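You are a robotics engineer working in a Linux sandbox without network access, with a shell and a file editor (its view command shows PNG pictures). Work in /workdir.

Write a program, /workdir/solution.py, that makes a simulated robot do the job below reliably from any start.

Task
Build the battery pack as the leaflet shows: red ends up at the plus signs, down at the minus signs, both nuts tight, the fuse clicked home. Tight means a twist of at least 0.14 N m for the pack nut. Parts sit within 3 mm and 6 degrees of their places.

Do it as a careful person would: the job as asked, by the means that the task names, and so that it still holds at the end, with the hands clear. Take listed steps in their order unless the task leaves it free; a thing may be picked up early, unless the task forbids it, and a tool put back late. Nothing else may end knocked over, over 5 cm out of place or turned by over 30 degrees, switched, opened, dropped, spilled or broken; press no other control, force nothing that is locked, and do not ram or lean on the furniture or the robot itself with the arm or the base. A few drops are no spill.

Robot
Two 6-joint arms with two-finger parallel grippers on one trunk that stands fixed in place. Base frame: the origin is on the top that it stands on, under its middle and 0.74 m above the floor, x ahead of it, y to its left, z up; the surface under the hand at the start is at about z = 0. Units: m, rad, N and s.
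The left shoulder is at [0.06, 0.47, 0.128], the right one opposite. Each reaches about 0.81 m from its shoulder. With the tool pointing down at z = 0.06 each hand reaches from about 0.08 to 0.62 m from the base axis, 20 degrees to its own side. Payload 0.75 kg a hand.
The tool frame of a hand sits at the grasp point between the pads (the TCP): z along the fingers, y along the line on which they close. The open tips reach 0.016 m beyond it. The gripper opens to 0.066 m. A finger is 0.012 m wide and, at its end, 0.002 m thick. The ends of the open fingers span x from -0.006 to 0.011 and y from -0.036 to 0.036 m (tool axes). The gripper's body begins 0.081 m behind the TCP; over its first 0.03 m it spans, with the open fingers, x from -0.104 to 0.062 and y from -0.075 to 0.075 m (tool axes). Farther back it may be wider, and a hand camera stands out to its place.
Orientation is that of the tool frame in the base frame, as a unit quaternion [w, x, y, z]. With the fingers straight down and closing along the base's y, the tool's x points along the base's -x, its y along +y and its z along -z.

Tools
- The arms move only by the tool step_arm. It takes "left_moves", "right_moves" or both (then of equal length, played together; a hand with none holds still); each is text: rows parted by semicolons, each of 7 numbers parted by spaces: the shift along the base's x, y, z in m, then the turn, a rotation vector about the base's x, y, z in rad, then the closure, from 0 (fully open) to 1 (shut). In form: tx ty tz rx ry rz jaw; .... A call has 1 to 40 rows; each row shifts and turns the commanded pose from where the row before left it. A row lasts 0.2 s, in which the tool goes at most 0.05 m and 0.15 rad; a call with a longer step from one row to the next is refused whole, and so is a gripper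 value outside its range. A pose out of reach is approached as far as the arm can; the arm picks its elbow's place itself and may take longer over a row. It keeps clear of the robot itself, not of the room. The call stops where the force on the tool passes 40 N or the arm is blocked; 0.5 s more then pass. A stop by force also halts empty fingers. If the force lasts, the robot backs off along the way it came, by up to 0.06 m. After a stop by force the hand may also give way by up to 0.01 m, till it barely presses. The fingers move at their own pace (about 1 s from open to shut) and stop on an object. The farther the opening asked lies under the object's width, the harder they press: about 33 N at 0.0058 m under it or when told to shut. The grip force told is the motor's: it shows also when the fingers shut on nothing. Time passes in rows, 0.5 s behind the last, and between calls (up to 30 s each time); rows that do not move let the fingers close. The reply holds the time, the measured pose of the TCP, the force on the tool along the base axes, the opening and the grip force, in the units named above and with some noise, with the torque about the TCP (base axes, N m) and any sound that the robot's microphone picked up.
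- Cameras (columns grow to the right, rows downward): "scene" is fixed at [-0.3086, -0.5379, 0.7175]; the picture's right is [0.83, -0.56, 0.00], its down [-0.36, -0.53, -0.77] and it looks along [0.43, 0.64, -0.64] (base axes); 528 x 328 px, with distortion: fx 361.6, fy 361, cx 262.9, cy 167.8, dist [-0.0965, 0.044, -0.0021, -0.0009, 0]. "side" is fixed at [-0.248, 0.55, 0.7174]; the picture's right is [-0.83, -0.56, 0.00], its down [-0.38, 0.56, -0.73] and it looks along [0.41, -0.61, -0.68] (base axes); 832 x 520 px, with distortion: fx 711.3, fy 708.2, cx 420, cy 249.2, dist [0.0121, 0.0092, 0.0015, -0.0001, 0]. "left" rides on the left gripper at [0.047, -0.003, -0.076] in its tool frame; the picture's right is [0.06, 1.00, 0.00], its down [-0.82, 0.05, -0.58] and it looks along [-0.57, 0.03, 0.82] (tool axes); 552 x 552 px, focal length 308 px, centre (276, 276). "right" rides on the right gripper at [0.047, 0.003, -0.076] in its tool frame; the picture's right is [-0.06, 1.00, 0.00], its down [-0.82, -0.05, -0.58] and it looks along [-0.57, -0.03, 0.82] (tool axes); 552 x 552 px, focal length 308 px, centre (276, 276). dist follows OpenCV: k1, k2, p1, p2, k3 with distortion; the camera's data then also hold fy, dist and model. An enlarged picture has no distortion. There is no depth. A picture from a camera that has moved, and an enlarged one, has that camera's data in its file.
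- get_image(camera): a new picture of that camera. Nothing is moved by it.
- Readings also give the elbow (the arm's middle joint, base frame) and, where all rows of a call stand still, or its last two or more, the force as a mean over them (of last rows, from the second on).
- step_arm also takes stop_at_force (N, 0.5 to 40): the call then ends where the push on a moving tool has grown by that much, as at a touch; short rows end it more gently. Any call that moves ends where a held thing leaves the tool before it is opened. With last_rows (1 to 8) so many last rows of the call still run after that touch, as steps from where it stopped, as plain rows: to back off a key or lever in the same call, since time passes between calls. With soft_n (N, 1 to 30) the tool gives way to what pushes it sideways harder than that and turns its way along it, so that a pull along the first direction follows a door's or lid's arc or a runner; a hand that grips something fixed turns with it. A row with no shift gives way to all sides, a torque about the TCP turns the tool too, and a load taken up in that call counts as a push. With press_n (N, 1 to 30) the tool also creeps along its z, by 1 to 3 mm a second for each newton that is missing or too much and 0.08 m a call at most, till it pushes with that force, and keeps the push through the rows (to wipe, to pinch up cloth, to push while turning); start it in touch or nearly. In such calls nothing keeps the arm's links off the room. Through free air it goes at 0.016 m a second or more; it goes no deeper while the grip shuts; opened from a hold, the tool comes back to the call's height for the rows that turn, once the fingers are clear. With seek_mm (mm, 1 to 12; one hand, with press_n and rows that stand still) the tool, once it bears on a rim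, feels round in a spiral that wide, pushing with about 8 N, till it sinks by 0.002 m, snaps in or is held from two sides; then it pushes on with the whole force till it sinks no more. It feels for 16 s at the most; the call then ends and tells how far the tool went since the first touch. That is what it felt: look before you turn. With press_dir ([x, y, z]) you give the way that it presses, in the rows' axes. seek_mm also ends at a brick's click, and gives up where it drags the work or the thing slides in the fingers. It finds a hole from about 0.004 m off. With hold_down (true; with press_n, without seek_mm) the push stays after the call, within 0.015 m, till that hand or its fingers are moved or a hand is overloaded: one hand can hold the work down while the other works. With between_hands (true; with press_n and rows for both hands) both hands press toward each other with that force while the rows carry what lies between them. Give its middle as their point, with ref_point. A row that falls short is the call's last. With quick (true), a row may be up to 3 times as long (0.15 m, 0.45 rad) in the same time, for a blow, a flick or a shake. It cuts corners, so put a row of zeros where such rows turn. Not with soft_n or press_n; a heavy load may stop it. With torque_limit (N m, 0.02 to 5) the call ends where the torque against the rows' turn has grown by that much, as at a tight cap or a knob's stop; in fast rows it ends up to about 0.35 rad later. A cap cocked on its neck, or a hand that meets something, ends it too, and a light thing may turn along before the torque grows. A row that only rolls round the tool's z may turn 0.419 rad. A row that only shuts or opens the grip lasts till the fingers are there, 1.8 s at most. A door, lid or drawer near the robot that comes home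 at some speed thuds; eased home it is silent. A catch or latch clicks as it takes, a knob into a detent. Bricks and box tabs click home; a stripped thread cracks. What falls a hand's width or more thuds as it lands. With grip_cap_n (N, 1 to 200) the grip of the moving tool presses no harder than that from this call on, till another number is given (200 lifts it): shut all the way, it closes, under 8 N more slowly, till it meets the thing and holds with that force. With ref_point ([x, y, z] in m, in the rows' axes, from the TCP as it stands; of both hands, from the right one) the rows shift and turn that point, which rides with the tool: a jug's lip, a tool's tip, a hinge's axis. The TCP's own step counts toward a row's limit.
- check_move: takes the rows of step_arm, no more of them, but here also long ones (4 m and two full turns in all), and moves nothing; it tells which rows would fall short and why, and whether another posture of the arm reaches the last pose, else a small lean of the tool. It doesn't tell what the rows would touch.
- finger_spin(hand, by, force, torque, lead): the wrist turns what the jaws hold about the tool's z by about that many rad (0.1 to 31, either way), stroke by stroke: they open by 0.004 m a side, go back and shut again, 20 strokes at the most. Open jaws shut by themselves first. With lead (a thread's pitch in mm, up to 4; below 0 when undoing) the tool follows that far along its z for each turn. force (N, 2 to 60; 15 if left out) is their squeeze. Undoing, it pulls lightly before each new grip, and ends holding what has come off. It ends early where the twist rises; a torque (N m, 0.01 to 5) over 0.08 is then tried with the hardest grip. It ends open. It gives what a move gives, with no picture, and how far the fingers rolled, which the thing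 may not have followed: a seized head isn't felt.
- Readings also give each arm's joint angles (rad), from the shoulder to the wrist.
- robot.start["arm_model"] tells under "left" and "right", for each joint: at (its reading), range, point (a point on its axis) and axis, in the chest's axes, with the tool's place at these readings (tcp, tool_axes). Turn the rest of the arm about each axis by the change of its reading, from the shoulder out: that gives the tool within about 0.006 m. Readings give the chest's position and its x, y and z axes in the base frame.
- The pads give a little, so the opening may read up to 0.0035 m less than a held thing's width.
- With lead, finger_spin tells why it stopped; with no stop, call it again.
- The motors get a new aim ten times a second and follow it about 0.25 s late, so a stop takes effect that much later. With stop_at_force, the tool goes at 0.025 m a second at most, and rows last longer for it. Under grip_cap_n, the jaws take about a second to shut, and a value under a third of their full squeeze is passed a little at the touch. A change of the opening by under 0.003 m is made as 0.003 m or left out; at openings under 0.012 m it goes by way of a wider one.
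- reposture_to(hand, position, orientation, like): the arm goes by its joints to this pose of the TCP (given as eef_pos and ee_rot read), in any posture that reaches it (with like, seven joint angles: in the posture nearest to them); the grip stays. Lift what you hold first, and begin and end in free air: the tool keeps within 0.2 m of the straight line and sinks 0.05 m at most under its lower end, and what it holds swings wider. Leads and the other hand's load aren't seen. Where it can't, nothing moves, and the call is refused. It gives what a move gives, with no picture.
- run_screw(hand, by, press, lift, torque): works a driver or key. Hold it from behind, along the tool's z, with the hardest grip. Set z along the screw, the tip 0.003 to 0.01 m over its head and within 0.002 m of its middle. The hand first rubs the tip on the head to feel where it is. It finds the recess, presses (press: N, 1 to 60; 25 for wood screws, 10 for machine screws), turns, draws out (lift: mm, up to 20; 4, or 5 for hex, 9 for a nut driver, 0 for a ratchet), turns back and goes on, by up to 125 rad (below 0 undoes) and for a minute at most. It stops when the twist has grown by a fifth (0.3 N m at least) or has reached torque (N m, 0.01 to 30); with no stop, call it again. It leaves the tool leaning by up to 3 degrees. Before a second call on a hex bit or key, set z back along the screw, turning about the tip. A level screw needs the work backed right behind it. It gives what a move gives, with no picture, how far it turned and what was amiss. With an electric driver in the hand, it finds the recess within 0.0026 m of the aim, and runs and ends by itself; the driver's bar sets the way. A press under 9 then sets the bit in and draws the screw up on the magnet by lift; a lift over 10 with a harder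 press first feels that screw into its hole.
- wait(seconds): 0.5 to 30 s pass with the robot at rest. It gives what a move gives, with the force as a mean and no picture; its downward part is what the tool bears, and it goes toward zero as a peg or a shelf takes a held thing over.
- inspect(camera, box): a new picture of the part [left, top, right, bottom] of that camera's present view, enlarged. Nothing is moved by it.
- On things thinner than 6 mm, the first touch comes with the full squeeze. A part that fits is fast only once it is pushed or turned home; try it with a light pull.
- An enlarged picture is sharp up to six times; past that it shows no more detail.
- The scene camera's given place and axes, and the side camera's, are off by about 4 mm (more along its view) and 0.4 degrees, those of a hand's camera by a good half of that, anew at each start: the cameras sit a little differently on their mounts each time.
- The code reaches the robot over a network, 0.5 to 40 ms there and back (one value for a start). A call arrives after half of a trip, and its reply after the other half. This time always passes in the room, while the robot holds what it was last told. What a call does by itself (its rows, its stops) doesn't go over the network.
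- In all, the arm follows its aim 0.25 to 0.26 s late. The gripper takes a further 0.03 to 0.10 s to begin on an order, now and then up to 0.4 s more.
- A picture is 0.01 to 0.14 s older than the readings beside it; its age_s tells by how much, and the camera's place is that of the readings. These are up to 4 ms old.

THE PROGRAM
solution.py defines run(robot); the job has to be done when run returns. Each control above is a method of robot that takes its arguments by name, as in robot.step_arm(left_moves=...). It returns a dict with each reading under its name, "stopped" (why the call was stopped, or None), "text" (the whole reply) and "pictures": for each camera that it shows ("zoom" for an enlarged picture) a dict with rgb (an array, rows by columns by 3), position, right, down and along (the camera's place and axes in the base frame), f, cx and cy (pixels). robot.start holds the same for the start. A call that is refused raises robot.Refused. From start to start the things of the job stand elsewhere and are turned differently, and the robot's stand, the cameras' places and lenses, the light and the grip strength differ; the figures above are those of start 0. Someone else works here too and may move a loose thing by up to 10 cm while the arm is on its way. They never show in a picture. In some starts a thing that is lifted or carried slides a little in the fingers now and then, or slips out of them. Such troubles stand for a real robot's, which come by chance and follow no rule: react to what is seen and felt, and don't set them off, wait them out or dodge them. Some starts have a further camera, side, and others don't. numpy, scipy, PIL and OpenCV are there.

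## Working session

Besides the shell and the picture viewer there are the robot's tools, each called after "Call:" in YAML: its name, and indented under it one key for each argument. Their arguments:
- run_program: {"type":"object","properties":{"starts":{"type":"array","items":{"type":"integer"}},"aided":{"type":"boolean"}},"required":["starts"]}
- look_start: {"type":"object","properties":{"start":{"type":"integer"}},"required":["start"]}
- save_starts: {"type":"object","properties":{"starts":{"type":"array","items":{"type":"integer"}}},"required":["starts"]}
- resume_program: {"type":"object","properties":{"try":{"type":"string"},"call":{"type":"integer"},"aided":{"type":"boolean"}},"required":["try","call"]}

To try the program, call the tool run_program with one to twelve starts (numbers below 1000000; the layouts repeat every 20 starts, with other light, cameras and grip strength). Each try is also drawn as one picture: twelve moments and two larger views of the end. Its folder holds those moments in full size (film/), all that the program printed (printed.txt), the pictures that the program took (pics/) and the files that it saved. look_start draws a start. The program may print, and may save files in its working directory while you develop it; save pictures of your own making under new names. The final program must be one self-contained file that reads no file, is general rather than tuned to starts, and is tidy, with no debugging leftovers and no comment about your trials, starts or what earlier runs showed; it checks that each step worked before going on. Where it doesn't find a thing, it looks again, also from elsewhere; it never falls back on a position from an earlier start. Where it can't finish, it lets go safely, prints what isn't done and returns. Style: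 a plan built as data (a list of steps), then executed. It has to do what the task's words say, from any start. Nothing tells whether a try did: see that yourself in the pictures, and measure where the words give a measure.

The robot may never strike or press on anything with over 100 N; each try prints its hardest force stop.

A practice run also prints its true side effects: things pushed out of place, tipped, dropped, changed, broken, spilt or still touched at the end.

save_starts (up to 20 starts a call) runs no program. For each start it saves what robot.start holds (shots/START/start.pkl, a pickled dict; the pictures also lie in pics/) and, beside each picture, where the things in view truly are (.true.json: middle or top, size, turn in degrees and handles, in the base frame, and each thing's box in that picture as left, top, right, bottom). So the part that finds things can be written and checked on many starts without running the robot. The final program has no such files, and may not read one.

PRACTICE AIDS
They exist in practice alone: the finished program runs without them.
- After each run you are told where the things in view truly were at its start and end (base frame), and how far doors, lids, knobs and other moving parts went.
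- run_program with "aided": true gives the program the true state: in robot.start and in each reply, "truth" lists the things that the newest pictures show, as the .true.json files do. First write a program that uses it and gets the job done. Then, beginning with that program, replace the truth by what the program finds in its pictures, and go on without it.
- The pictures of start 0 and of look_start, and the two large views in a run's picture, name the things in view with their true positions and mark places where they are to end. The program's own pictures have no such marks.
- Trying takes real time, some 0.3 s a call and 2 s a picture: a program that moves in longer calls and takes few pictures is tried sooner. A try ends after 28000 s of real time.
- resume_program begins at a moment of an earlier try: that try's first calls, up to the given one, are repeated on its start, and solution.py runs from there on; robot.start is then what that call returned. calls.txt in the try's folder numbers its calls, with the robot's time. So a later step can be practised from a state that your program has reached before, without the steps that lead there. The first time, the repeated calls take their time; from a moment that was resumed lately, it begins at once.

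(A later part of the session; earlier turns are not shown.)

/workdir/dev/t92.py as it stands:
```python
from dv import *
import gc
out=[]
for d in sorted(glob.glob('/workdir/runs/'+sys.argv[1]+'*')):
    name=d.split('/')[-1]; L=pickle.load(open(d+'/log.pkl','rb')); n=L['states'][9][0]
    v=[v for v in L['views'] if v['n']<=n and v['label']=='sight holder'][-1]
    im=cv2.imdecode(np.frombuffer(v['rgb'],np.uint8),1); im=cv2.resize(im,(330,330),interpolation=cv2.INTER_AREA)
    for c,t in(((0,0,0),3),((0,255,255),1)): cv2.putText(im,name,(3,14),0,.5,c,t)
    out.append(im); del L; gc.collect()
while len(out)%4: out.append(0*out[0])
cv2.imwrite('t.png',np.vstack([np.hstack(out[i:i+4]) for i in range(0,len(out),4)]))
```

```bash
cd /workdir/runs; sed -n '/==== step 15/,/==== step 16/p' 041_start403/trace.txt | grep "twist \|sight nut\|stroke" | cut -c1-130 | tail -62; grep "==== step\|entered\|over \|held at" 041_start403/trace.txt | cut -c1-100 | awk '/entered/{n++} /====/{if(n>1) print buf; buf=""; n=0} {buf=buf"\n"$0}'
```

```text
[646   976]   sight nut 0.947 72 moved [ 0.45  0.23  0.1   0.04 -0.05  0.  ] [157.72  46.86  94.7 ]
[648   978]    twist 35.49 lag 0.713 T 0.076 strayed 0.141 0.019 32.8
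[649   980]    twist 40.654 lag 0.706 T 0.076 strayed 0.331 0.019 33.3
[650   981]    twist 45.77 lag 0.747 T 0.086 strayed 0.505 0.019 33.6
[651   982]    twist 50.845 lag 0.828 T 0.125 strayed 0.898 0.019 32.7
[652   984]    twist 55.898 lag 0.932 T 0.135 strayed 1.15 0.019 33.5
[653   985]    twist 61.009 lag 0.977 T 0.155 strayed 1.682 0.019 33.1
[654   986]    twist 65.977 lag 1.166 T 0.135 strayed 1.395 0.019 33.2
[656   988]   sight nut 0.921 70 moved [ 0.65  0.85  0.09  0.04 -0.03  0.  ] [158.38  47.71  94.79]
[660   993]    twist 36.455 lag 0.991 T 0.104 strayed 0.297 0.019 32.8
[661   994]    twist 41.428 lag 1.175 T 0.114 strayed 0.514 0.019 32.9
[662   995]    twist 46.693 lag 1.067 T 0.123 strayed 0.712 0.019 33.1
[663   997]    twist 52.013 lag 0.903 T 0.083 strayed 0.87 0.019 32.7
[664   998]    twist 56.876 lag 1.197 T 0.114 strayed 1.161 0.019 33.1
[665   999]    twist 62.371 lag 0.858 T 0.125 strayed 1.09 0.019 32.9
[666  1001]    twist 67.5 lag 0.886 T 0.157 strayed 1.443 0.019 32.8
[668  1002]   sight nut 0.974 74 moved [ 0.49  0.08 -0.19  0.02 -0.04 -0.  ] [158.86  47.78  94.6 ]
[673  1008]    twist 37.428 lag 1.076 T 0.196 strayed 0.222 0.019 32.7
[674  1010]    twist 42.614 lag 1.047 T 0.176 strayed 0.752 0.019 32.7
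[675  1011]    twist 48.004 lag 0.813 T 0.177 strayed 0.958 0.019 32.5
[676  1012]    twist 53.0 lag 0.973 T 0.104 strayed 1.293 0.019 32.8
[677  1014]    twist 57.898 lag 1.233 T 0.114 strayed 1.219 0.018 33.0
[678  1015]    twist 63.112 lag 1.176 T 0.225 strayed 1.21 0.019 32.7
[679  1016]    twist 68.188 lag 1.256 T 0.227 strayed 2.383 0.019 33.4
[681  1018]   sight nut 0.961 73 moved [ 2.08  1.55 -0.27  0.03 -0.05  0.  ] [160.95  49.33  94.34]
[686  1024]    twist 38.505 lag 1.36 T 0.133 strayed 0.667 0.019 33.1
[687  1025]    twist 43.762 lag 1.26 T 0.162 strayed 1.281 0.019 33.1
[688  1026]    twist 48.784 lag 1.394 T 0.248 strayed 2.446 0.019 32.8
[689  1028]    twist 54.278 lag 1.057 T 0.123 strayed 2.811 0.019 32.8
[690  1029]    twist 59.587 lag 0.905 T 0.095 strayed 2.62 0.019 33.3
[691  1030]    twist 65.164 lag 0.484 T 0.065 strayed 2.199 0.019 33.2
[692  1032]    twist 70.489 lag 0.315 T 0.047 strayed 1.928 0.019 32.6
[694  1033]   sight nut 0.908 69 moved [ 5.13  2.77 -0.23  0.01 -0.03 -0.  ] [166.08  52.11  94.11]
[698  1038]    twist 41.428 lag 0.217 T 0.076 strayed 1.162 0.019 33.0
[699  1039]    twist 46.188 lag 0.614 T 0.037 strayed 2.054 0.019 33.1
[700  1041]    twist 51.209 lag 0.75 T 0.084 strayed 2.156 0.019 33.5
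[701  1042]    twist 56.204 lag 0.911 T 0.135 strayed 1.79 0.019 33.2
[702  1044]    twist 61.066 lag 1.205 T 0.177 strayed 2.99 0.019 33.1
[703  1045]    twist 66.507 lag 0.921 T 0.208 strayed 3.143 0.019 33.4
[705  1047]   sight nut 0.947 72 moved [5.65 3.39 0.55 0.06 0.   0.  ] [171.73  55.49  94.65]
[709  1052]    twist 42.671 lag 1.091 T 0.125 strayed 1.934 0.019 32.5
[710  1053]    twist 47.998 lag 0.921 T 0.146 strayed 1.988 0.019 33.1
[711  1054]    twist 53.497 lag 0.578 T 0.055 strayed 1.959 0.019 33.3
[712  1056]    twist 58.46 lag 0.772 T 0.105 strayed 2.017 0.019 33.0
[713  1057]    twist 63.258 lag 1.13 T 0.146 strayed 2.25 0.019 32.8
[714  1058]    twist 68.261 lag 1.284 T 0.236 strayed 3.365 0.019 33.0
[716  1060]   sight nut 0.855 65 moved [ 4.52  1.79 -0.67 -0.   -0.01 -0.  ] [176.24  57.28  93.99]
[721  1066]    twist 45.591 lag 0.878 T 0.212 strayed 1.372 0.019 32.8
[722  1067]    twist 51.093 lag 0.533 T 0.096 strayed 2.066 0.019 33.1
[723  1069]    twist 55.828 lag 0.955 T 0.145 strayed 1.961 0.019 33.0
[724  1070]    twist 61.47 lag 0.47 T 0.037 strayed 1.618 0.019 33.4
[725  1072]    twist 66.567 lag 0.53 T 0.075 strayed 1.277 0.019 33.3
[726  1073]    twist 71.406 lag 0.847 T 0.115 strayed 1.72 0.018 33.0
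[727  1074]    twist 76.582 lag 0.827 T 0.185 strayed 1.965 0.019 33.4
[729  1076]   sight nut 0.947 72 moved [5.65 2.41 0.77 0.06 0.   0.  ] [181.89  59.69  94.76]
[732  1079]    twist 45.985 lag 0.754 T 0.144 strayed 0.275 0.019 32.7
[733  1081]    twist 50.84 lag 1.055 T 0.174 strayed 0.527 0.019 33.2
[734  1082]    twist 55.912 lag 1.14 T 0.164 strayed 0.516 0.019 33.0
[735  1083]    twist 61.409 lag 0.799 T 0.084 strayed 0.426 0.019 32.6
[736  1085]    twist 66.506 lag 0.859 T 0.133 strayed 0.404 0.019 32.9
[737  1086]    twist 71.862 lag 0.66 T 0.113 strayed 0.278 0.019 33.0
[738  1087]    twist 76.703 lag 0.975 T 0.154 strayed 0.304 0.019 32.6

[110   198] ==== step 5 put in a cell of the back row
[119   213] hand over [ 97.18  43.66 169.09] [ 0.42 -0.91 -0.  ] [ 100.97    5.32  141.78 -139.02   
[142   259]   over [ 0.06  0.43  0.24  0.07  0.08 -0.02]
[144   262]   entered [ 0.09 -2.44 -7.81 -0.71  0.11 -0.01]
[159   277]   over [-0.2   0.01 -1.01  0.44 -0.03  0.03]
[161   280]   entered [ 1.76 -0.35 -0.4  -0.03 -0.34 -0.06]
[163   282]   held at [ 0.65  0.15 -1.2   0.07  0.19  0.16]

[167   286] ==== step 6 put in a cell of the front row
[175   301] hand over [ 98.68  42.92 169.74] [ 0.42 -0.91  0.  ] [ 100.49    5.38  141.76 -139.81   
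[199   350]   over [-0.09 -0.09 -0.94  0.09  0.02 -0.14]
[201   353]   entered [ 0.01 -4.13 -5.65 -0.98  0.06 -0.16]
[214   367]   over [-0.08  0.43 -1.37  0.09  0.1   0.11]
[216   370]   entered [-0.9  -2.53 -8.54 -0.83  0.29  0.06]
[230   385]   over [-0.2   0.17 -0.43 -0.02 -0.05  0.14]
[232   387]   entered [ 0.08 -0.59  1.12  0.25 -0.21  0.01]
[234   389]   held at [-0.23  0.75  0.35  0.53  0.31 -0.03]

[356   557] ==== step 11 put on the first nut
[377   582]   over [-0.22 -0.02 -0.99 -0.19  0.15  0.05]
[379   585]   entered [-0.65 -0.33 -7.62 -0.5   0.17  0.04]
[400   605]   over [-0.12 -0.09  0.14 -0.16  0.03 -0.  ]
[402   608]   entered [-0.46 -1.   -7.92 -0.34  0.09  0.02]
[418   623]   over [-0.01  0.34 -0.02  0.37  0.09 -0.  ]
[420   625]   entered [-0.51 -0.23 -7.9  -0.5   0.43 -0.02]
[435   638]   over [-0.03  0.37  0.19 -0.14  0.15 -0.06]
[437   641]   entered [-1.09 -1.16 -8.22 -0.91  0.49 -0.09]
[454   657]   over [-0.23  0.21  0.42  0.21 -0.25  0.08]
[456   660]   entered [-0.3  -1.35 -0.93 -0.05 -0.29 -0.03]
[458   661]   held at [ 0.88  0.25  5.53 -0.02 -0.08  0.09]

[494   731] ==== step 13 put on the second nut
[526   781]   over [-0.05 -0.29  0.27 -0.06 -0.02 -0.05]
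[528   783]   entered [-0.31 -0.69 -6.83 -0.13 -0.01 -0.02]
[545   798]   over [ 0.1  -0.23 -0.79  0.02 -0.14  0.04]
[547   801]   entered [ 0.87 -2.09 -1.21 -0.57 -0.23 -0.  ]
[549   802]   held at [-1.15  0.75  4.35 -0.29  0.45  0.04]
```

```bash
cd /workdir/dev; ls; cat build.py; wc -l src/*; cat src/j_job.py
```

```text
board_obs.pkl
build.py
calls.py
dv.py
e1.py
e10.py
e11.py
e12.py
e13.py
e14.py
e15.py
e16.py
e17.py
e2.py
e20.py
e21.py
e22.py
e23.py
e24.py
e25.py
e3.py
e30.py
e31.py
e32.py
e4.py
e5.py
e6.py
e7.py
e8.py
e9.py
ed.py
final_036.py
final_037.py
final_041.py
grav.txt
hold_obs.pkl
hook.py
kin.py
lag.pkl
lags33.pkl
lib0.py
lib1.py
m_scene0.jpg
m_scene1.jpg
m_side0.jpg
m_side1.jpg
mont.py
nuts.pkl
p1.py
p2.py
p3.py
p4.py
p5.py
p6.py
p7.py
r1.pkl
r34.pkl
r4.pkl
r7.pkl
rel.py
show.py
sp.pkl
src
src_027
src_030
src_033
src_035
src_036
src_037
src_039
src_041
src_v1
st.py
t.png
t1.py
t10.py
t100.py
t101.py
t102.py
t103.py
t104.py
t105.py
t106.py
t11.py
t12.py
t13.py
t14.py
t15.py
t16.py
t17.py
t18.py
t19.py
t2.png
t2.py
t20.py
t21.py
t22.py
t23.py
t24.py
t25.py
t26.py
t27.py
t28.py
t3.png
t3.py
t30.py
t31.py
t32.py
t33.py
t34.py
t35.py
t36.py
t37.py
t38.py
t4.py
t40.py
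t41.py
t42.py
t43.py
t44.py
t45.py
t46.py
t47.py
t48.py
t49.py
t5.py
t50.py
t51.py
t52.py
t53.py
t54.py
t55.py
t56.py
t57.py
t58.py
t59.py
t6.py
t60.py
t61.py
t62.py
t63.py
t64.py
t65.py
t66.py
t67.py
t68.py
t69.py
t7.py
t70.py
t71.py
t72.py
t73.py
t74.py
t75.py
t76.py
t77.py
t78.py
t79.py
t8.py
t80.py
t81.py
t82.py
t83.py
t84.py
t85.py
t86.py
t87.py
t88.py
t89.py
t9.py
t90.py
t91.py
t92.py
t93.py
t94.py
t95.py
t96.py
t97.py
t98.py
t99.py
tile.py
tr.py
tri.py
v.py
x_a.py
x_b.py
x_drop.py
x_isin.py
x_nut.py
x_recheck.py
x_slip.py
x_slip2.py
x_step.py
import glob,sys,re,os,pickle,base64
# build.py [extra.py ...] [final] [last=N] [from=RUN:STEP]
here=os.path.dirname(os.path.abspath(__file__))
final='final' in sys.argv; opt=dict(a.split('=') for a in sys.argv[1:] if '=' in a)
parts=[open(f).read().strip('\n') for f in sorted(glob.glob(here+'/src/*.py'))]+[open(here+'/'+f).read() for f in sys.argv[1:] if f.endswith('.py')]
s='\n\n\n'.join(parts)+'\n'
if final: s=''.join(l for l in s.splitlines(True) if not l.rstrip().endswith('#dev'))
else:
    R=None
    if 'from' in opt:
        R=[]
        for one in opt['from'].split(','):
            run,step,*call=one.split(':'); d=sorted(glob.glob(here+'/../runs/'+run+'*'))[0]; L=pickle.load(open(d+'/log.pkl','rb')); n,data=L['states'][int(step)]
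            n=int(call[0]) if call else n; k=n-(L['n']-len(L['calls'])); t=[c['reply']['time'] for c in L['calls'][:k] if 'time' in c['reply']][-1]
            R.append((n,base64.b64encode(data).decode(),bool(call),t)); print('resume',os.path.basename(d),'call',n,'time',t)
    s+=open(here+'/hook.py').read()+f"LAST={opt.get('last')}\nRESUME={R!r}\n"
compile(s,'solution.py','exec'); open(here+'/../solution.py','w').write(s); print(len(s.splitlines()),'lines')
   108 src/a_geom.py
   234 src/b_shape.py
   169 src/c_fit.py
   126 src/d_body.py
   355 src/e_arm.py
   194 src/f_parts.py
   240 src/g_scene.py
   251 src/h_work.py
   431 src/i_hands.py
   296 src/j_job.py
  2404 total
# ---------------------------------------------------------------- the job

CELL_SEATS = [Seat(CELL, (x, y, 42), np.eye(3) if is_plus(x, y) else OVER, 20, (0, 3, 6), 0.6, sitting=(-7, 11))
              for x, y in SOCKETS]
PLATE_SEAT = Seat(PLATE, (0, 0, 78.3), depth=20.5, posts=POSTS)
BOARD_SEAT = Seat(BOARD, (0, 0, 82), depth=15, posts=POSTS)
NUT_SEATS = [Seat(NUT, (x, y, 95), depth=12, drops=(5.5,), posts=[(x, y)], sitting=(1.5, 11)) for x, y in POSTS]
FUSE_SEAT = Seat(FUSE, (0, -9, 104), depth=6.5, drops=(5.5,), sitting=(-3, 8.5))

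SPINNING = grasps_over_end(0, -1, 9, 20, 4, 0)
TWISTING = grasps_over_end(0, -1, 10, 20, 4, 2.5)
STEADYING = grasps_leaning(-4, -1, (40, 55), 4.5, 20, 6)
LIGHT_HOLD = 0.0173
# One hand alone spins a nut only part of the way (rad), since a nut that meets the board drags the pack along.
LEAD, FREE_SPIN, WHOLE_SPIN, LONG_STROKE = 0.8 * MM / (2 * np.pi), 26, 46, 4.7
TWIST_IDLE, TWIST_NEEDED, TWIST_AIMED, WRIST_FRICTION = 0.055, 0.14, 0.2, 0.035
# Twisting ends after so many strokes over such a twist; in the end the fingers slip on the nut.
TWISTS_ENOUGH = ((1, TWIST_AIMED), (3, 0.175), (7, TWIST_NEEDED), (16, TWIST_IDLE))


class Job(Handler):
    """The steps of the leaflet."""

    def __init__(self, robot):
        super().__init__(robot)
        self.spun = dict.fromkeys(NUT_SEATS, 0.0)

    def prepare(self):
        self.survey(CELL, PLATE, BOARD, FUSE)

    def awkwardness(self, T, hemmed=()):
        """How far the holder would be from where both arms work well, and from leaving room round hemmed things."""
        posts = apply(T, [(x * MM, y * MM, 0) for x, y in POSTS])
        spans = [norm((post - arm.chain.shoulder)[:2]) for post in posts for arm in self.arms]
        gaps = [np.linalg.norm(apply(T, HOLDER.shape.corners)[:, :2] - thing.pose[:2, 3], axis=1).min() for thing in hemmed]
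        return max(0.0, max(spans) - 0.53, 0.14 - posts[:, 0].min()) + 2 * max(0.0, 0.08 - min(gaps, default=1))

    def place_holder(self, tolerance=0.0, hemmed=()):
        """Set the holder where both hands reach all of it."""
        holder = self.holder
        if self.awkwardness(holder.pose, hemmed) <= tolerance:
            return
        spots = [flat(x, y, 0, yaw_of(holder.pose) + turn * DEG) for x in np.arange(0.13, 0.32, 0.01)
                 for y in np.arange(-0.1, 0.1, 0.01) for turn in range(-90, 91, 15)]
        effort = np.array([1, 1, 1, 0, 0, 0.06])
        spots.sort(key=lambda T: 10 * self.awkwardness(T, hemmed) + norm(effort * gap_between(holder.pose, T)))
        picks = self.picks([holder])
        for T in spots:
            if self.scene.distance(apply(raised(T, 0.005), HOLDER.skin), [holder]).min() < 0.004:
                continue
            for _, _, arm, grasp in picks:
                if all(arm.chain.solve(backed(T @ grasp.pose, back)) is not None for back in (0, grasp.stand_off + 0.015)) \
                        and self.room(arm, T @ grasp.pose, grasp.opening, [holder]) > 0:
                    trace("holder to", T[:2, 3] / MM, yaw_of(T) / DEG, "from", holder.pose[:2, 3] / MM, yaw_of(holder.pose) / DEG)  #dev
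                    self.pick(holder, arm, grasp)
                    return self.set_down(arm, T)
        raise Trouble("there is no room for the holder")

    def reaches(self, arm, T, grasps, roll=0.0):
        """The grasps of a thing at T that an arm reaches, its wrist best at this roll: (cost, grasp), the best first."""
        ways = []
        for grasp in grasps:
            qs = [arm.chain.solve(backed(T @ grasp.pose, back)) for back in (0, STAND_OFF)]
            if all(q is not None for q in qs):
                wound = abs(qs[1][3]) + abs(arm.chain.sign * qs[1][5] + roll)
                ways.append((arm.chain.strain(qs[1]) + 0.2 * wound + self.whim(), grasp))
        return sorted(ways, key=lambda way: way[0])

    def nut_in(self, seat):
        """The nut in a seat, as far down its post as it has been spun."""
        nut = Thing(NUT)
        nut.pose = raised(self.holder.pose @ seat.pose, max(0.0, 0.005 - LEAD * self.spun[seat]))
        return nut

    def centre_on(self, arm, nut, grasp):
        """Look at a nut between the open fingers, and bring them evenly round it again."""
        self.sight(arm, nut, reach=0.005)
        goal = pose(apply(nut.pose, grasp.pose[:3, 3]), swing(arm.tool[:3, 2], -EZ) @ arm.tool[:3, :3])
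        self.settle(arm, goal, (0, 0, TIP), within((0.8, 0.8, 1.2), (1.5, 1.5, 5)), 3)

    def spin(self, arm, nut, grasp, stroke, step):
        """One stroke on a nut with a light hold, which ends where the twist grows; tells how far it went."""
        start, tool = arm.rolled, arm.tool
        stopped = self.roll(arm, LIGHT_HOLD, stroke, step, torque_limit=0.07)
        turned = arm.rolled - start if stopped else stroke
        if stopped:
            self.set_jaw(arm, 0.04)
            self.straight(arm, raised(arm.tool, STAND_OFF))
            self.travel(arm, raised(tool, STAND_OFF), grasp.opening, make_way=False)
            self.move_in(arm, nut, grasp)
        else:
            self.roll(arm, grasp.opening, -stroke)
            self.centre_on(arm, nut, grasp)
        trace("  stroke", turned, stopped and stopped[:70], (nut.pose[2, 3] - 0.095) / MM, truly(self, "nut", "holder"))  #dev
        return turned

    def run_down(self, seat):
        """Spin a nut most of the way down its post."""
        nut = self.nut_in(seat)
        ways = [(cost, arm, grasp) for arm in self.arms
                for cost, grasp in self.reaches(arm, nut.pose, SPINNING, -LONG_STROKE / 2)]
        if not ways:
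            raise Trouble("the nut is out of reach")
        _, arm, grasp = min(ways, key=lambda way: way[0] + 10 * norm((way[1].tool - nut.pose)[:3, 3]))
        self.rest(self.other(arm))
        self.travel(arm, backed(nut.pose @ grasp.pose, STAND_OFF), grasp.opening)
        self.move_in(arm, nut, grasp)
        top, before = nut.pose[2, 3], self.spun[seat]
        for _ in range(10):
            if self.spun[seat] < FREE_SPIN:
                self.spun[seat] += self.spin(arm, nut, grasp, LONG_STROKE / 2 - arm.rolled, 0.4)
        self.straight(arm, raised(arm.tool, STAND_OFF))
        if top - nut.pose[2, 3] < LEAD * (self.spun[seat] - before) - 0.0027:
            self.spun[seat] = before
            raise Trouble("the nut does not run down")
        self.look_at_pack(arm)

    def twosome(self, nut, held):
        """Which hand turns a nut, how and by what stroke, and how the other steadies the pack by the nut that is held."""
        holds = {arm: [(cost, hold) for cost, hold in self.reaches(arm, held, STEADYING)
                       if all(self.room(arm, backed(held @ hold.pose, back), hold.opening) > 0 for back in (0, STAND_OFF))]
                 for arm in self.arms}
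        for stroke, least in ((2.0, 0.025), (2.0, 0.012), (1.2, 0.012), (0.7, 0.012), (0.7, TRAVEL_ROOM)):
            swept = [flat(0, 0, -back, turn) for back in (0, STAND_OFF) for turn in np.linspace(0, stroke, 5)]
            ways = [(cost + extra, arm, grasp, hold) for arm in self.arms
                    for cost, grasp in self.reaches(arm, nut, TWISTING, -stroke / 2)
                    if stroke - arm.chain.sign * arm.chain.solve(nut @ grasp.pose)[5] < HIGHEST[5] - 0.15
                    for extra, hold in holds[self.other(arm)]]
            for _, arm, grasp, hold in sorted(ways, key=lambda way: way[0]):
                helper, turning = Hand.at(hold.opening).shape, Hand.at(grasp.opening).skin[::3]
                facing = inv(held @ hold.pose) @ nut @ grasp.pose
                if all(helper.distance(apply(facing @ T, turning)).min() > least for T in swept):
                    trace("  twosome", stroke, least, arm.side, arm.chain.solve(nut @ grasp.pose) / DEG, self.other(arm).chain.solve(held @ hold.pose) / DEG)  #dev
                    return arm, grasp, stroke, hold
        raise Trouble("the hands do not both reach the pack")

    def twist(self, arm, grasp):
        """One short, hard stroke on a nut; tells the highest twist (N m) that it took, as a mean of three readings."""
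        self.set_jaw(arm, 0)
        if not self.holds(arm, grasp):
            raise Trouble("the fingers missed the nut")
        start, felt = arm.tool, []
        for _ in range(7):
            self.roll(arm, 0, 0.09, 0.05)
            felt.append(-arm.tool[:3, 2] @ self.reply[arm.side + "_torque"] - WRIST_FRICTION)
            strayed = norm((arm.tool - start)[:2, 3])
            trace("   twist", arm.rolled / DEG, "lag", -arm.chain.sign * (arm.aimed - arm.read)[5] / DEG, "T", felt[-1], "strayed", strayed / MM, arm.width, self.reply[arm.side + "_grasp_force"])  #dev
            if len(felt) > 2 and (np.mean(felt[-3:]) > TWIST_AIMED or strayed > 0.003):
                break
        self.roll(arm, grasp.opening, gap_between(arm.tool, start)[3:] @ start[:3, 2])
        return np.convolve(felt, np.ones(3) / 3, "valid").max()

    def tighten(self, seat, other_seat):
        """Turn a nut till it is tight, while the other hand keeps the pack from turning along."""
        nut, held = self.nut_in(seat), self.nut_in(other_seat)
        arm, grasp, stroke, hold = self.twosome(nut.pose, held.pose)
        helper = self.other(arm)
        self.travel(helper, backed(held.pose @ hold.pose, STAND_OFF), hold.opening)
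        self.move_in(helper, held, hold)
        self.set_jaw(helper, LIGHT_HOLD)
        self.travel(arm, backed(nut.pose @ grasp.pose, STAND_OFF), grasp.opening, make_way=False)
        self.move_in(arm, nut, grasp)
        twists, idle = [], self.spun[seat] < WHOLE_SPIN
        for _ in range(40):
            if idle:
                turned = self.spin(arm, nut, grasp, stroke, 0.25)
                self.spun[seat] += turned
                idle = turned == stroke and self.spun[seat] < WHOLE_SPIN
                continue
            twists.append(self.twist(arm, grasp))
            trace("  twists", np.array(twists), truly(self, "nut", "holder"))  #dev
            self.spun[seat] = WHOLE_SPIN if twists[-1] > 2 * TWIST_IDLE else self.spun[seat]
            if any(sum(twist > least for twist in twists) >= count for count, least in TWISTS_ENOUGH):
                break
            self.centre_on(arm, nut, grasp)
            idle = max(twists) < TWIST_IDLE
        self.straight(arm, raised(arm.tool, STAND_OFF))
        self.set_jaw(helper, hold.opening)
        self.straight(helper, backed(helper.tool, STAND_OFF))
        self.rest(helper)
        self.look_at_pack(arm)
        if max(twists, default=0) < TWIST_NEEDED:
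            raise Trouble("the nut does not get tight")

    def push_in(self, seat):
        """Bring the fuse and press it into its socket till it clicks."""
        if self.clicked and self.is_in(seat):
            return
        arm = self.fetch(seat)
        for probe in PROBES - PROBES[0]:
            goal, _ = self.line_up(arm, seat)
            self.clicked = False
            self.enter(arm, goal, seat, probe)
            trace(truly(self, "fuse", "holder"))  #dev
            self.press(arm, range(15, 51, 4))
            if self.clicked:
                self.view(arm); trace(truly(self, "fuse", "holder"))  #dev
                return self.leave(arm, seat)
            self.straight(arm, self.clear_over(arm, arm.tool))
        raise Trouble("the fuse does not click home")

    def finish(self):
        for arm in self.arms:
            self.rest(arm)

    def withdraw(self):
        """Let go of whatever is not being carried, and take both hands out of the way."""
        for arm in self.arms:
            if arm.load in (None, self.other(arm).load):
                self.let_go(arm, min(OPENING, arm.width + 0.012))
        for arm in self.arms:
            ways = [backed(arm.tool, STAND_OFF), raised(arm.tool, STAND_OFF), shifted(arm.tool, STAND_OFF * (EX + EZ))]
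            for goal in ways if arm.tool[2, 3] < 0.22 else ():
                with contextlib.suppress(Blocked):
                    self.straight(arm, goal)
                    break
        self.finish()

    def recover(self, seat=None):
        """Get ready to try a step again: see where everything is now, and give up a grip that has failed twice.

        The pack is moved where it has strayed, or where a part beside it cannot be seen or picked up.
        """
        self.withdraw()
        if self.scene.floor > 0:
            return
        if seat and seat.kind.wide and self.holder.sure:
            with contextlib.suppress(Blocked):
                self.is_in(seat)
        self.survey()
        for arm in self.arms:
            if arm.load and (self.mishaps % 2 == 0 or arm.load.kind is not self.wanted):
                self.put_aside(arm)
        wanted = self.scene.found(self.wanted)
        hemmed = wanted if self.mishaps > 1 and not self.picks(wanted) else ()
        hemmed = hemmed or [thing for thing in self.scene.all(self.wanted) if thing.fallen and self.mishaps % 4 == 0]
        if (hemmed or self.mishaps % 2) and not any(arm.load for arm in self.arms):
            self.place_holder(0.012, hemmed)

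    def carry_out(self, words, step, *details):
        """Try a step till it works; tells whether it did."""
        self.wanted = details[0].kind if details else None
        for self.mishaps in range(TRIES):
            try:
                if self.mishaps:
                    self.recover(*details[:1])
                step(self, *details)
                return True
            except Exception as trouble:
                print(f"Trouble while trying to {words}: {trouble}.")
                if not isinstance(trouble, Trouble): import traceback; trace(traceback.format_exc())  #dev
                trace("TROUBLE", trouble)  #dev
                pickle.dump(_LOG, open("log.pkl", "wb"))  #dev
        return False

    def give_up(self):
        """Put down what is held and take the hands away, as far as that goes."""
        for step in (self.withdraw, *(lambda arm=arm: arm.load and self.put_aside(arm) for arm in self.arms), self.finish):
            try:
                step()
            except Exception as trouble:
                print(f"Trouble while giving up: {trouble}.")


TRIES = 10
PLAN = [
    ("calibrate the arms", Job.calibrate),
    ("find the parts", Job.prepare),
    ("set the holder", Job.place_holder),
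    *[("put in a cell of the back row", Job.slide_in, seat) for seat in CELL_SEATS[:3]],
    *[("put in a cell of the front row", Job.slide_in, seat) for seat in CELL_SEATS[3:]],
    ("put on the contact plate", Job.slide_in, PLATE_SEAT),
    ("put on the board", Job.slide_in, BOARD_SEAT),
    ("put on the first nut", Job.slide_in, NUT_SEATS[0]),
    ("run the first nut down", Job.run_down, NUT_SEATS[0]),
    ("put on the second nut", Job.slide_in, NUT_SEATS[1]),
    ("run the second nut down", Job.run_down, NUT_SEATS[1]),
    ("tighten the second nut", Job.tighten, NUT_SEATS[1], NUT_SEATS[0]),
    ("tighten the first nut", Job.tighten, NUT_SEATS[0], NUT_SEATS[1]),
    ("push in the fuse", Job.push_in, FUSE_SEAT),
    ("take the hands away", Job.finish),
]


def run(robot):
    job = Job(robot)
    job, first = resumed(robot)  #dev
    for number, step in enumerate(PLAN):
        if number < first or LAST and number >= LAST: continue  #dev
        checkpoint(job, number, step[0])  #dev
        if not job.carry_out(*step):
            job.give_up()
            print("Not done: " + "; ".join(words for words, *_ in PLAN[number:]) + ".")
            return
    checkpoint(job, number + 1, "end")  #dev
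    print("The pack is built.")
```

```bash
cd /workdir/dev; python t92.py 041; grep -n "twist\|twosome\|stroke" ../runs/041_start403/trace.txt | cut -c1-260 | tail -90
```

```text
594:[691  1030]    twist 65.164 lag 0.484 T 0.065 strayed 2.199 0.019 33.2
595:[692  1032]    twist 70.489 lag 0.315 T 0.047 strayed 1.928 0.019 32.6
596:[693  1033]   twists [0.1  0.14 0.13 0.19 0.18] []
600:[698  1038]    twist 41.428 lag 0.217 T 0.076 strayed 1.162 0.019 33.0
601:[699  1039]    twist 46.188 lag 0.614 T 0.037 strayed 2.054 0.019 33.1
602:[700  1041]    twist 51.209 lag 0.75 T 0.084 strayed 2.156 0.019 33.5
603:[701  1042]    twist 56.204 lag 0.911 T 0.135 strayed 1.79 0.019 33.2
604:[702  1044]    twist 61.066 lag 1.205 T 0.177 strayed 2.99 0.019 33.1
605:[703  1045]    twist 66.507 lag 0.921 T 0.208 strayed 3.143 0.019 33.4
606:[704  1047]   twists [0.1  0.14 0.13 0.19 0.18 0.17] []
610:[709  1052]    twist 42.671 lag 1.091 T 0.125 strayed 1.934 0.019 32.5
611:[710  1053]    twist 47.998 lag 0.921 T 0.146 strayed 1.988 0.019 33.1
612:[711  1054]    twist 53.497 lag 0.578 T 0.055 strayed 1.959 0.019 33.3
613:[712  1056]    twist 58.46 lag 0.772 T 0.105 strayed 2.017 0.019 33.0
614:[713  1057]    twist 63.258 lag 1.13 T 0.146 strayed 2.25 0.019 32.8
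615:[714  1058]    twist 68.261 lag 1.284 T 0.236 strayed 3.365 0.019 33.0
616:[715  1060]   twists [0.1  0.14 0.13 0.19 0.18 0.17 0.16] []
621:[721  1066]    twist 45.591 lag 0.878 T 0.212 strayed 1.372 0.019 32.8
622:[722  1067]    twist 51.093 lag 0.533 T 0.096 strayed 2.066 0.019 33.1
623:[723  1069]    twist 55.828 lag 0.955 T 0.145 strayed 1.961 0.019 33.0
624:[724  1070]    twist 61.47 lag 0.47 T 0.037 strayed 1.618 0.019 33.4
625:[725  1072]    twist 66.567 lag 0.53 T 0.075 strayed 1.277 0.019 33.3
626:[726  1073]    twist 71.406 lag 0.847 T 0.115 strayed 1.72 0.018 33.0
627:[727  1074]    twist 76.582 lag 0.827 T 0.185 strayed 1.965 0.019 33.4
628:[728  1076]   twists [0.1  0.14 0.13 0.19 0.18 0.17 0.16 0.15] []
631:[732  1079]    twist 45.985 lag 0.754 T 0.144 strayed 0.275 0.019 32.7
632:[733  1081]    twist 50.84 lag 1.055 T 0.174 strayed 0.527 0.019 33.2
633:[734  1082]    twist 55.912 lag 1.14 T 0.164 strayed 0.516 0.019 33.0
634:[735  1083]    twist 61.409 lag 0.799 T 0.084 strayed 0.426 0.019 32.6
635:[736  1085]    twist 66.506 lag 0.859 T 0.133 strayed 0.404 0.019 32.9
636:[737  1086]    twist 71.862 lag 0.66 T 0.113 strayed 0.278 0.019 33.0
637:[738  1087]    twist 76.703 lag 0.975 T 0.154 strayed 0.304 0.019 32.6
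638:[739  1089]   twists [0.1  0.14 0.13 0.19 0.18 0.17 0.16 0.15 0.16] []
641:[745  1100]   twosome 2.0 0.025 right [70.65 22.64 82.91 -0.53 74.49 -6.7 ] [ 91.52   4.57 131.36 -89.39  38.53 -57.78]
652:[764  1129]   stroke 2.0 None 0.896 []
657:[770  1138]   stroke 2.0 None 0.781 []
663:[780  1155]   stroke 1.583 stopped in row 9 (right hand): the torque grew by the amount asked; th 0.204 []
664:[782  1157]    twist -5.29 lag 0.781 T 0.079 strayed 0.112 0.019 33.3
665:[783  1159]    twist -0.157 lag 0.804 T 0.108 strayed 0.239 0.019 33.6
666:[784  1160]    twist 4.93 lag 0.874 T 0.059 strayed 0.366 0.019 32.4
667:[785  1162]    twist 10.118 lag 0.843 T 0.108 strayed 0.505 0.019 32.9
668:[786  1163]    twist 15.232 lag 0.886 T 0.075 strayed 0.677 0.019 33.3
669:[787  1164]    twist 20.503 lag 0.771 T 0.088 strayed 0.756 0.019 33.3
670:[788  1166]    twist 25.903 lag 0.528 T 0.044 strayed 0.861 0.019 32.9
671:[789  1167]   twists [0.09] []
676:[795  1173]    twist -5.157 lag 0.827 T 0.001 strayed 0.316 0.019 33.3
677:[796  1174]    twist -0.154 lag 0.98 T 0.091 strayed 0.406 0.019 32.7
678:[797  1176]    twist 4.984 lag 0.999 T 0.096 strayed 0.449 0.019 33.3
679:[798  1177]    twist 10.344 lag 0.796 T 0.126 strayed 0.491 0.019 33.2
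680:[799  1178]    twist 15.318 lag 0.979 T 0.075 strayed 0.672 0.019 33.2
681:[800  1180]    twist 20.331 lag 1.123 T 0.123 strayed 0.69 0.019 33.1
682:[801  1181]    twist 25.754 lag 0.856 T 0.126 strayed 0.928 0.018 32.8
683:[802  1182]   twists [0.09 0.11] []
688:[808  1189]    twist -4.092 lag 0.468 T 0.061 strayed 1.047 0.019 33.6
689:[809  1190]    twist 0.532 lag 1.0 T 0.119 strayed 1.052 0.019 32.9
690:[810  1191]    twist 5.507 lag 1.182 T 0.169 strayed 1.075 0.019 33.1
691:[811  1193]    twist 10.877 lag 0.968 T 0.156 strayed 2.112 0.018 33.0
692:[812  1194]    twist 16.002 lag 1.0 T 0.113 strayed 2.234 0.018 33.1
693:[813  1195]    twist 21.126 lag 1.033 T 0.148 strayed 2.165 0.018 33.0
694:[814  1197]    twist 26.211 lag 1.104 T 0.115 strayed 2.248 0.018 32.8
695:[815  1198]   twists [0.09 0.11 0.15] []
700:[821  1204]    twist -3.48 lag 1.161 T 0.114 strayed 0.114 0.019 32.9
701:[822  1205]    twist 1.922 lag 0.915 T 0.064 strayed 0.459 0.019 32.5
702:[823  1207]    twist 6.804 lag 1.19 T 0.104 strayed 0.599 0.018 33.4
703:[824  1208]    twist 12.101 lag 1.049 T 0.134 strayed 0.935 0.018 32.8
704:[825  1210]    twist 17.396 lag 0.912 T 0.124 strayed 1.091 0.019 33.1
705:[826  1211]    twist 22.41 lag 1.054 T 0.113 strayed 1.208 0.019 33.1
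706:[827  1212]    twist 27.677 lag 0.944 T 0.123 strayed 1.39 0.019 33.5
707:[828  1214]   twists [0.09 0.11 0.15 0.12] []
712:[834  1220]    twist -1.89 lag 0.681 T 0.084 strayed 1.146 0.019 33.4
713:[835  1221]    twist 2.988 lag 0.96 T 0.156 strayed 1.253 0.018 32.7
714:[836  1222]    twist 8.087 lag 1.017 T 0.135 strayed 1.298 0.018 33.2
715:[837  1224]    twist 13.29 lag 0.971 T 0.185 strayed 1.311 0.019 33.0
716:[838  1225]    twist 18.268 lag 1.15 T 0.155 strayed 1.352 0.019 33.1
717:[839  1226]    twist 23.575 lag 0.999 T 0.154 strayed 1.471 0.019 33.0
718:[840  1228]    twist 28.411 lag 1.32 T 0.215 strayed 1.455 0.019 33.3
719:[841  1229]   twists [0.09 0.11 0.15 0.12 0.17] []
723:[846  1234]    twist -0.644 lag 0.93 T 0.154 strayed 0.127 0.019 33.0
724:[847  1236]    twist 4.519 lag 0.924 T 0.164 strayed 0.093 0.019 33.1
725:[848  1237]    twist 9.488 lag 1.111 T 0.155 strayed 0.234 0.019 33.1
726:[849  1238]    twist 14.827 lag 0.929 T 0.164 strayed 0.699 0.019 32.9
727:[850  1240]    twist 19.83 lag 1.082 T 0.164 strayed 0.911 0.019 32.8
728:[851  1241]    twist 24.821 lag 1.248 T 0.184 strayed 1.016 0.019 33.0
729:[852  1242]    twist 30.199 lag 1.027 T 0.235 strayed 1.668 0.019 33.1
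730:[853  1244]   twists [0.09 0.11 0.15 0.12 0.17 0.19] []
735:[859  1250]    twist 0.308 lag 1.179 T 0.147 strayed 0.624 0.019 32.9
736:[860  1251]    twist 5.533 lag 1.11 T 0.189 strayed 0.688 0.019 33.0
737:[861  1252]    twist 10.798 lag 1.002 T 0.187 strayed 0.671 0.019 32.6
738:[862  1254]    twist 15.785 lag 1.172 T 0.225 strayed 0.802 0.019 32.7
739:[863  1255]   twists [0.09 0.11 0.15 0.12 0.17 0.19 0.2 ] []
```

View /workdir/dev/t.png

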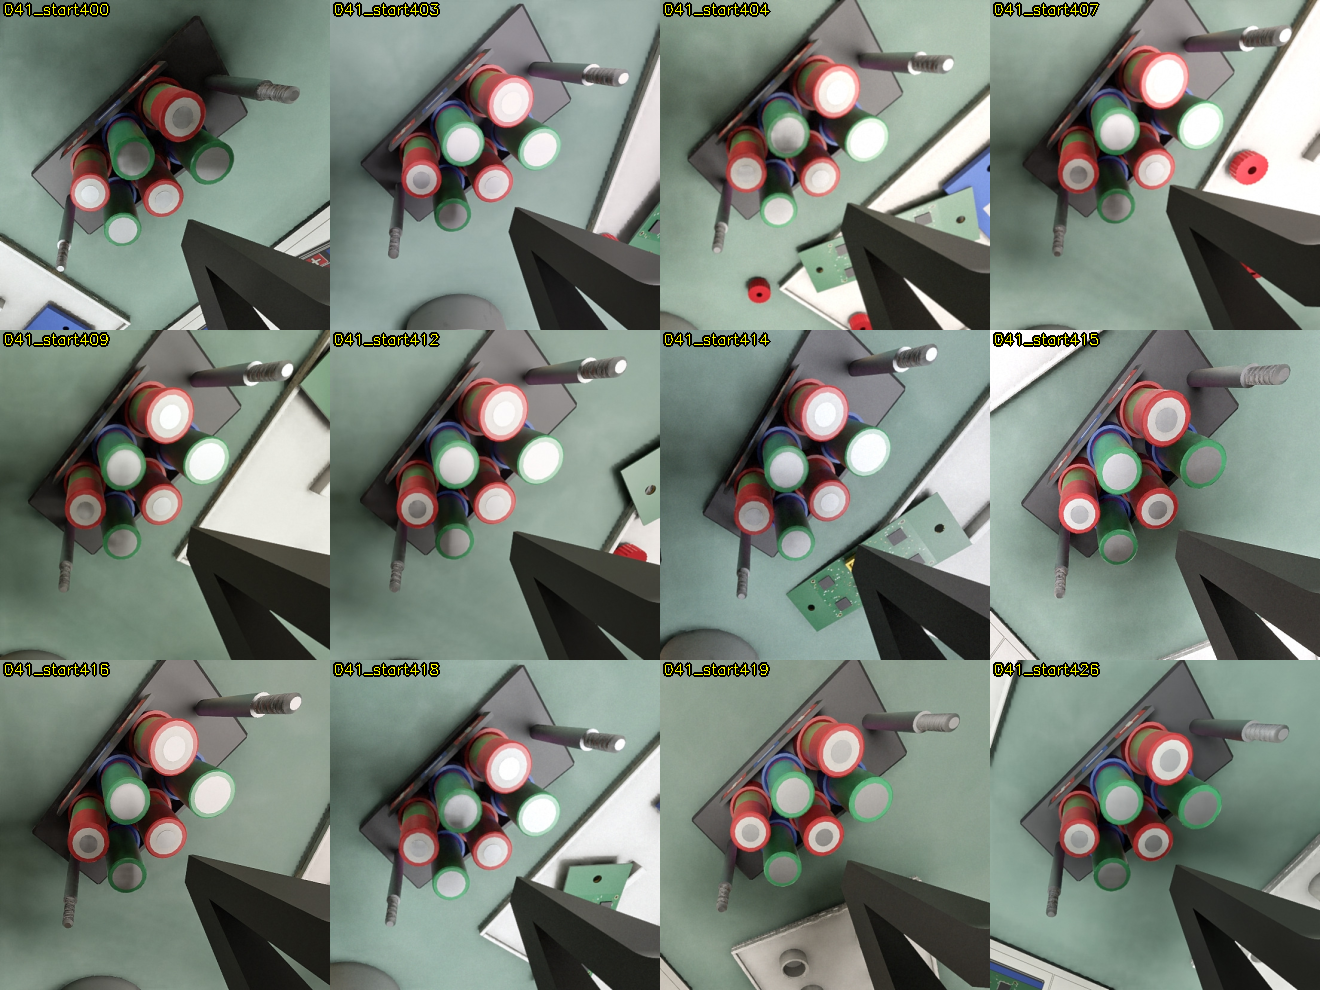

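```bash
cd /workdir/dev; sed -n 520,600p ../runs/041_start403/trace.txt | cut -c1-220; ls ../runs/041_start403 ../runs/041_start403/film
```

```text
[601   902]   sight nut 0.829 63 moved [ 1.28  1.69  1.43  0.02 -0.03  0.  ] [158.96  50.2   96.19]
[603   905]      steer [ 0.62 -0.11 -0.3  -0.38 -0.11  0.12]
[605   908]      steer [-0.12 -0.46  0.9  -0.76 -0.08  0.11]
[608   915]   sight nut 0.895 68 moved [-0.41 -0.58 -0.45  0.03  0.    0.  ] [158.55  49.62  95.74]
[609   916]      steer [ 0.67  0.21 -1.46 -0.04  0.25 -0.03]
[610   917]      steer [ 0.42 -0.24 -0.52 -0.25  0.35  0.07]
[610   917]   stroke 2.0 None 0.737 []
[613   924]   sight nut 0.921 70 moved [-0.03 -0.28 -0.4   0.04 -0.    0.  ] [158.52  49.34  95.34]
[614   925]      steer [ 0.76 -0.46 -0.4  -0.34  0.32  0.01]
[614   925]   stroke 2.0 None 0.336 []
[617   932]   sight nut 0.934 71 moved [-0.33 -0.1  -0.06  0.06  0.03  0.  ] [158.18  49.24  95.27]
[618   933]      steer [ 1.03 -0.2   1.28  0.44  0.36  0.03]
[619   934]      steer [ 0.85 -0.2  -0.17  0.58  0.54  0.04]
[619   934]   stroke 2.0 None 0.271 []
[622   940]   sight nut 0.974 74 moved [-0.17 -0.52  0.06  0.03 -0.04  0.  ] [158.01  48.72  95.34]
[623   942]      steer [ 0.3  -0.63 -0.32 -0.11  0.41 -0.05]
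[623   942]   stroke 2.0 None 0.335 []
[626   947]   sight nut 0.868 66 moved [-0.99 -1.01 -0.97  0.06 -0.01  0.  ] [157.02  47.71  94.37]
[627   948]      steer [-0.26  0.65 -0.62  0.11  0.3  -0.1 ]
[627   948]   stroke 2.0 None -0.632 []
[628   952]    >> step_arm stopped in row 7 (left hand): the torque grew by the amount asked; the commanded pose is now the measured one ['stopped in row 7 (left hand): the torque grew by the amount asked; the commanded 
[632   958]   sight nut 0.882 67 moved [ 0.25 -1.09  0.23  0.05 -0.04  0.  ] [157.27  46.62  94.6 ]
[634   961]      steer [-0.5  -0.03 -0.05  0.31 -0.07 -0.19]
[636   964]      steer [-0.07 -0.09  0.04  0.09 -0.15 -0.04]
[636   964]   stroke 1.335 stopped in row 7 (left hand): the torque grew by the amount asked; the -0.403 []
[638   966]    twist 34.995 lag 0.564 T -0.005 strayed 0.201 0.019 33.1
[639   968]    twist 40.225 lag 0.49 T 0.035 strayed 0.264 0.019 32.8
[640   969]    twist 45.358 lag 0.514 T 0.055 strayed 0.339 0.019 33.0
[641   970]    twist 50.438 lag 0.591 T 0.075 strayed 0.392 0.019 33.4
[642   972]    twist 55.5 lag 0.685 T 0.085 strayed 0.585 0.019 33.0
[643   973]    twist 60.372 lag 0.97 T 0.145 strayed 0.703 0.019 33.1
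[644   974]    twist 65.577 lag 0.922 T 0.065 strayed 1.115 0.019 33.1
[645   976]   twists [0.1] []
[646   976]   sight nut 0.947 72 moved [ 0.45  0.23  0.1   0.04 -0.05  0.  ] [157.72  46.86  94.7 ]
[648   978]    twist 35.49 lag 0.713 T 0.076 strayed 0.141 0.019 32.8
[649   980]    twist 40.654 lag 0.706 T 0.076 strayed 0.331 0.019 33.3
[650   981]    twist 45.77 lag 0.747 T 0.086 strayed 0.505 0.019 33.6
[651   982]    twist 50.845 lag 0.828 T 0.125 strayed 0.898 0.019 32.7
[652   984]    twist 55.898 lag 0.932 T 0.135 strayed 1.15 0.019 33.5
[653   985]    twist 61.009 lag 0.977 T 0.155 strayed 1.682 0.019 33.1
[654   986]    twist 65.977 lag 1.166 T 0.135 strayed 1.395 0.019 33.2
[655   988]   twists [0.1  0.14] []
[656   988]   sight nut 0.921 70 moved [ 0.65  0.85  0.09  0.04 -0.03  0.  ] [158.38  47.71  94.79]
[657   989]      steer [ 0.77  0.7  -1.49 -0.03  0.52  0.05]
[658   990]      steer [-0.18  0.22  0.99 -0.39  0.68 -0.18]
[660   993]    twist 36.455 lag 0.991 T 0.104 strayed 0.297 0.019 32.8
[661   994]    twist 41.428 lag 1.175 T 0.114 strayed 0.514 0.019 32.9
[662   995]    twist 46.693 lag 1.067 T 0.123 strayed 0.712 0.019 33.1
[663   997]    twist 52.013 lag 0.903 T 0.083 strayed 0.87 0.019 32.7
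[664   998]    twist 56.876 lag 1.197 T 0.114 strayed 1.161 0.019 33.1
[665   999]    twist 62.371 lag 0.858 T 0.125 strayed 1.09 0.019 32.9
[666  1001]    twist 67.5 lag 0.886 T 0.157 strayed 1.443 0.019 32.8
[667  1002]   twists [0.1  0.14 0.13] []
[668  1002]   sight nut 0.974 74 moved [ 0.49  0.08 -0.19  0.02 -0.04 -0.  ] [158.86  47.78  94.6 ]
[669  1004]      steer [ 0.4   0.86 -2.8   0.09  0.96  0.03]
[670  1005]      steer [ 1.14  1.12 -1.03  0.08  0.16  0.17]
[671  1006]      steer [ 0.94  0.6   0.93  0.08  0.27 -0.06]
[673  1008]    twist 37.428 lag 1.076 T 0.196 strayed 0.222 0.019 32.7
[674  1010]    twist 42.614 lag 1.047 T 0.176 strayed 0.752 0.019 32.7
[675  1011]    twist 48.004 lag 0.813 T 0.177 strayed 0.958 0.019 32.5
[676  1012]    twist 53.0 lag 0.973 T 0.104 strayed 1.293 0.019 32.8
[677  1014]    twist 57.898 lag 1.233 T 0.114 strayed 1.219 0.018 33.0
[678  1015]    twist 63.112 lag 1.176 T 0.225 strayed 1.21 0.019 32.7
[679  1016]    twist 68.188 lag 1.256 T 0.227 strayed 2.383 0.019 33.4
[680  1018]   twists [0.1  0.14 0.13 0.19] []
[681  1018]   sight nut 0.961 73 moved [ 2.08  1.55 -0.27  0.03 -0.05  0.  ] [160.95  49.33  94.34]
[682  1019]      steer [ 1.49  0.64  0.47 -0.07  0.44 -0.05]
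[683  1020]      steer [ 1.29  0.61  0.16 -0.08  0.45 -0.06]
[684  1021]      steer [ 1.29  0.62 -0.02 -0.07  0.45 -0.07]
[686  1024]    twist 38.505 lag 1.36 T 0.133 strayed 0.667 0.019 33.1
[687  1025]    twist 43.762 lag 1.26 T 0.162 strayed 1.281 0.019 33.1
[688  1026]    twist 48.784 lag 1.394 T 0.248 strayed 2.446 0.019 32.8
[689  1028]    twist 54.278 lag 1.057 T 0.123 strayed 2.811 0.019 32.8
[690  1029]    twist 59.587 lag 0.905 T 0.095 strayed 2.62 0.019 33.3
[691  1030]    twist 65.164 lag 0.484 T 0.065 strayed 2.199 0.019 33.2
[692  1032]    twist 70.489 lag 0.315 T 0.047 strayed 1.928 0.019 32.6
[693  1033]   twists [0.1  0.14 0.13 0.19 0.18] []
[694  1033]   sight nut 0.908 69 moved [ 5.13  2.77 -0.23  0.01 -0.03 -0.  ] [166.08  52.11  94.11]
[695  1034]      steer [ 0.51  0.91 -0.26 -0.2  -0.06 -0.43]
[696  1036]      steer [ 0.19  0.82 -0.37 -0.22  0.02  0.01]
[698  1038]    twist 41.428 lag 0.217 T 0.076 strayed 1.162 0.019 33.0
../runs/041_start403:
calls.txt
film
film.png
log.pkl
pics
printed.txt
solution.py
trace.txt

../runs/041_start403/film:
00_0s.png
01_38s.png
02_94s.png
03_135s.png
04_193s.png
05_313s.png
06_431s.png
07_660s.png
08_776s.png
09_913s.png
10_1125s.png
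11_1310s.png
```

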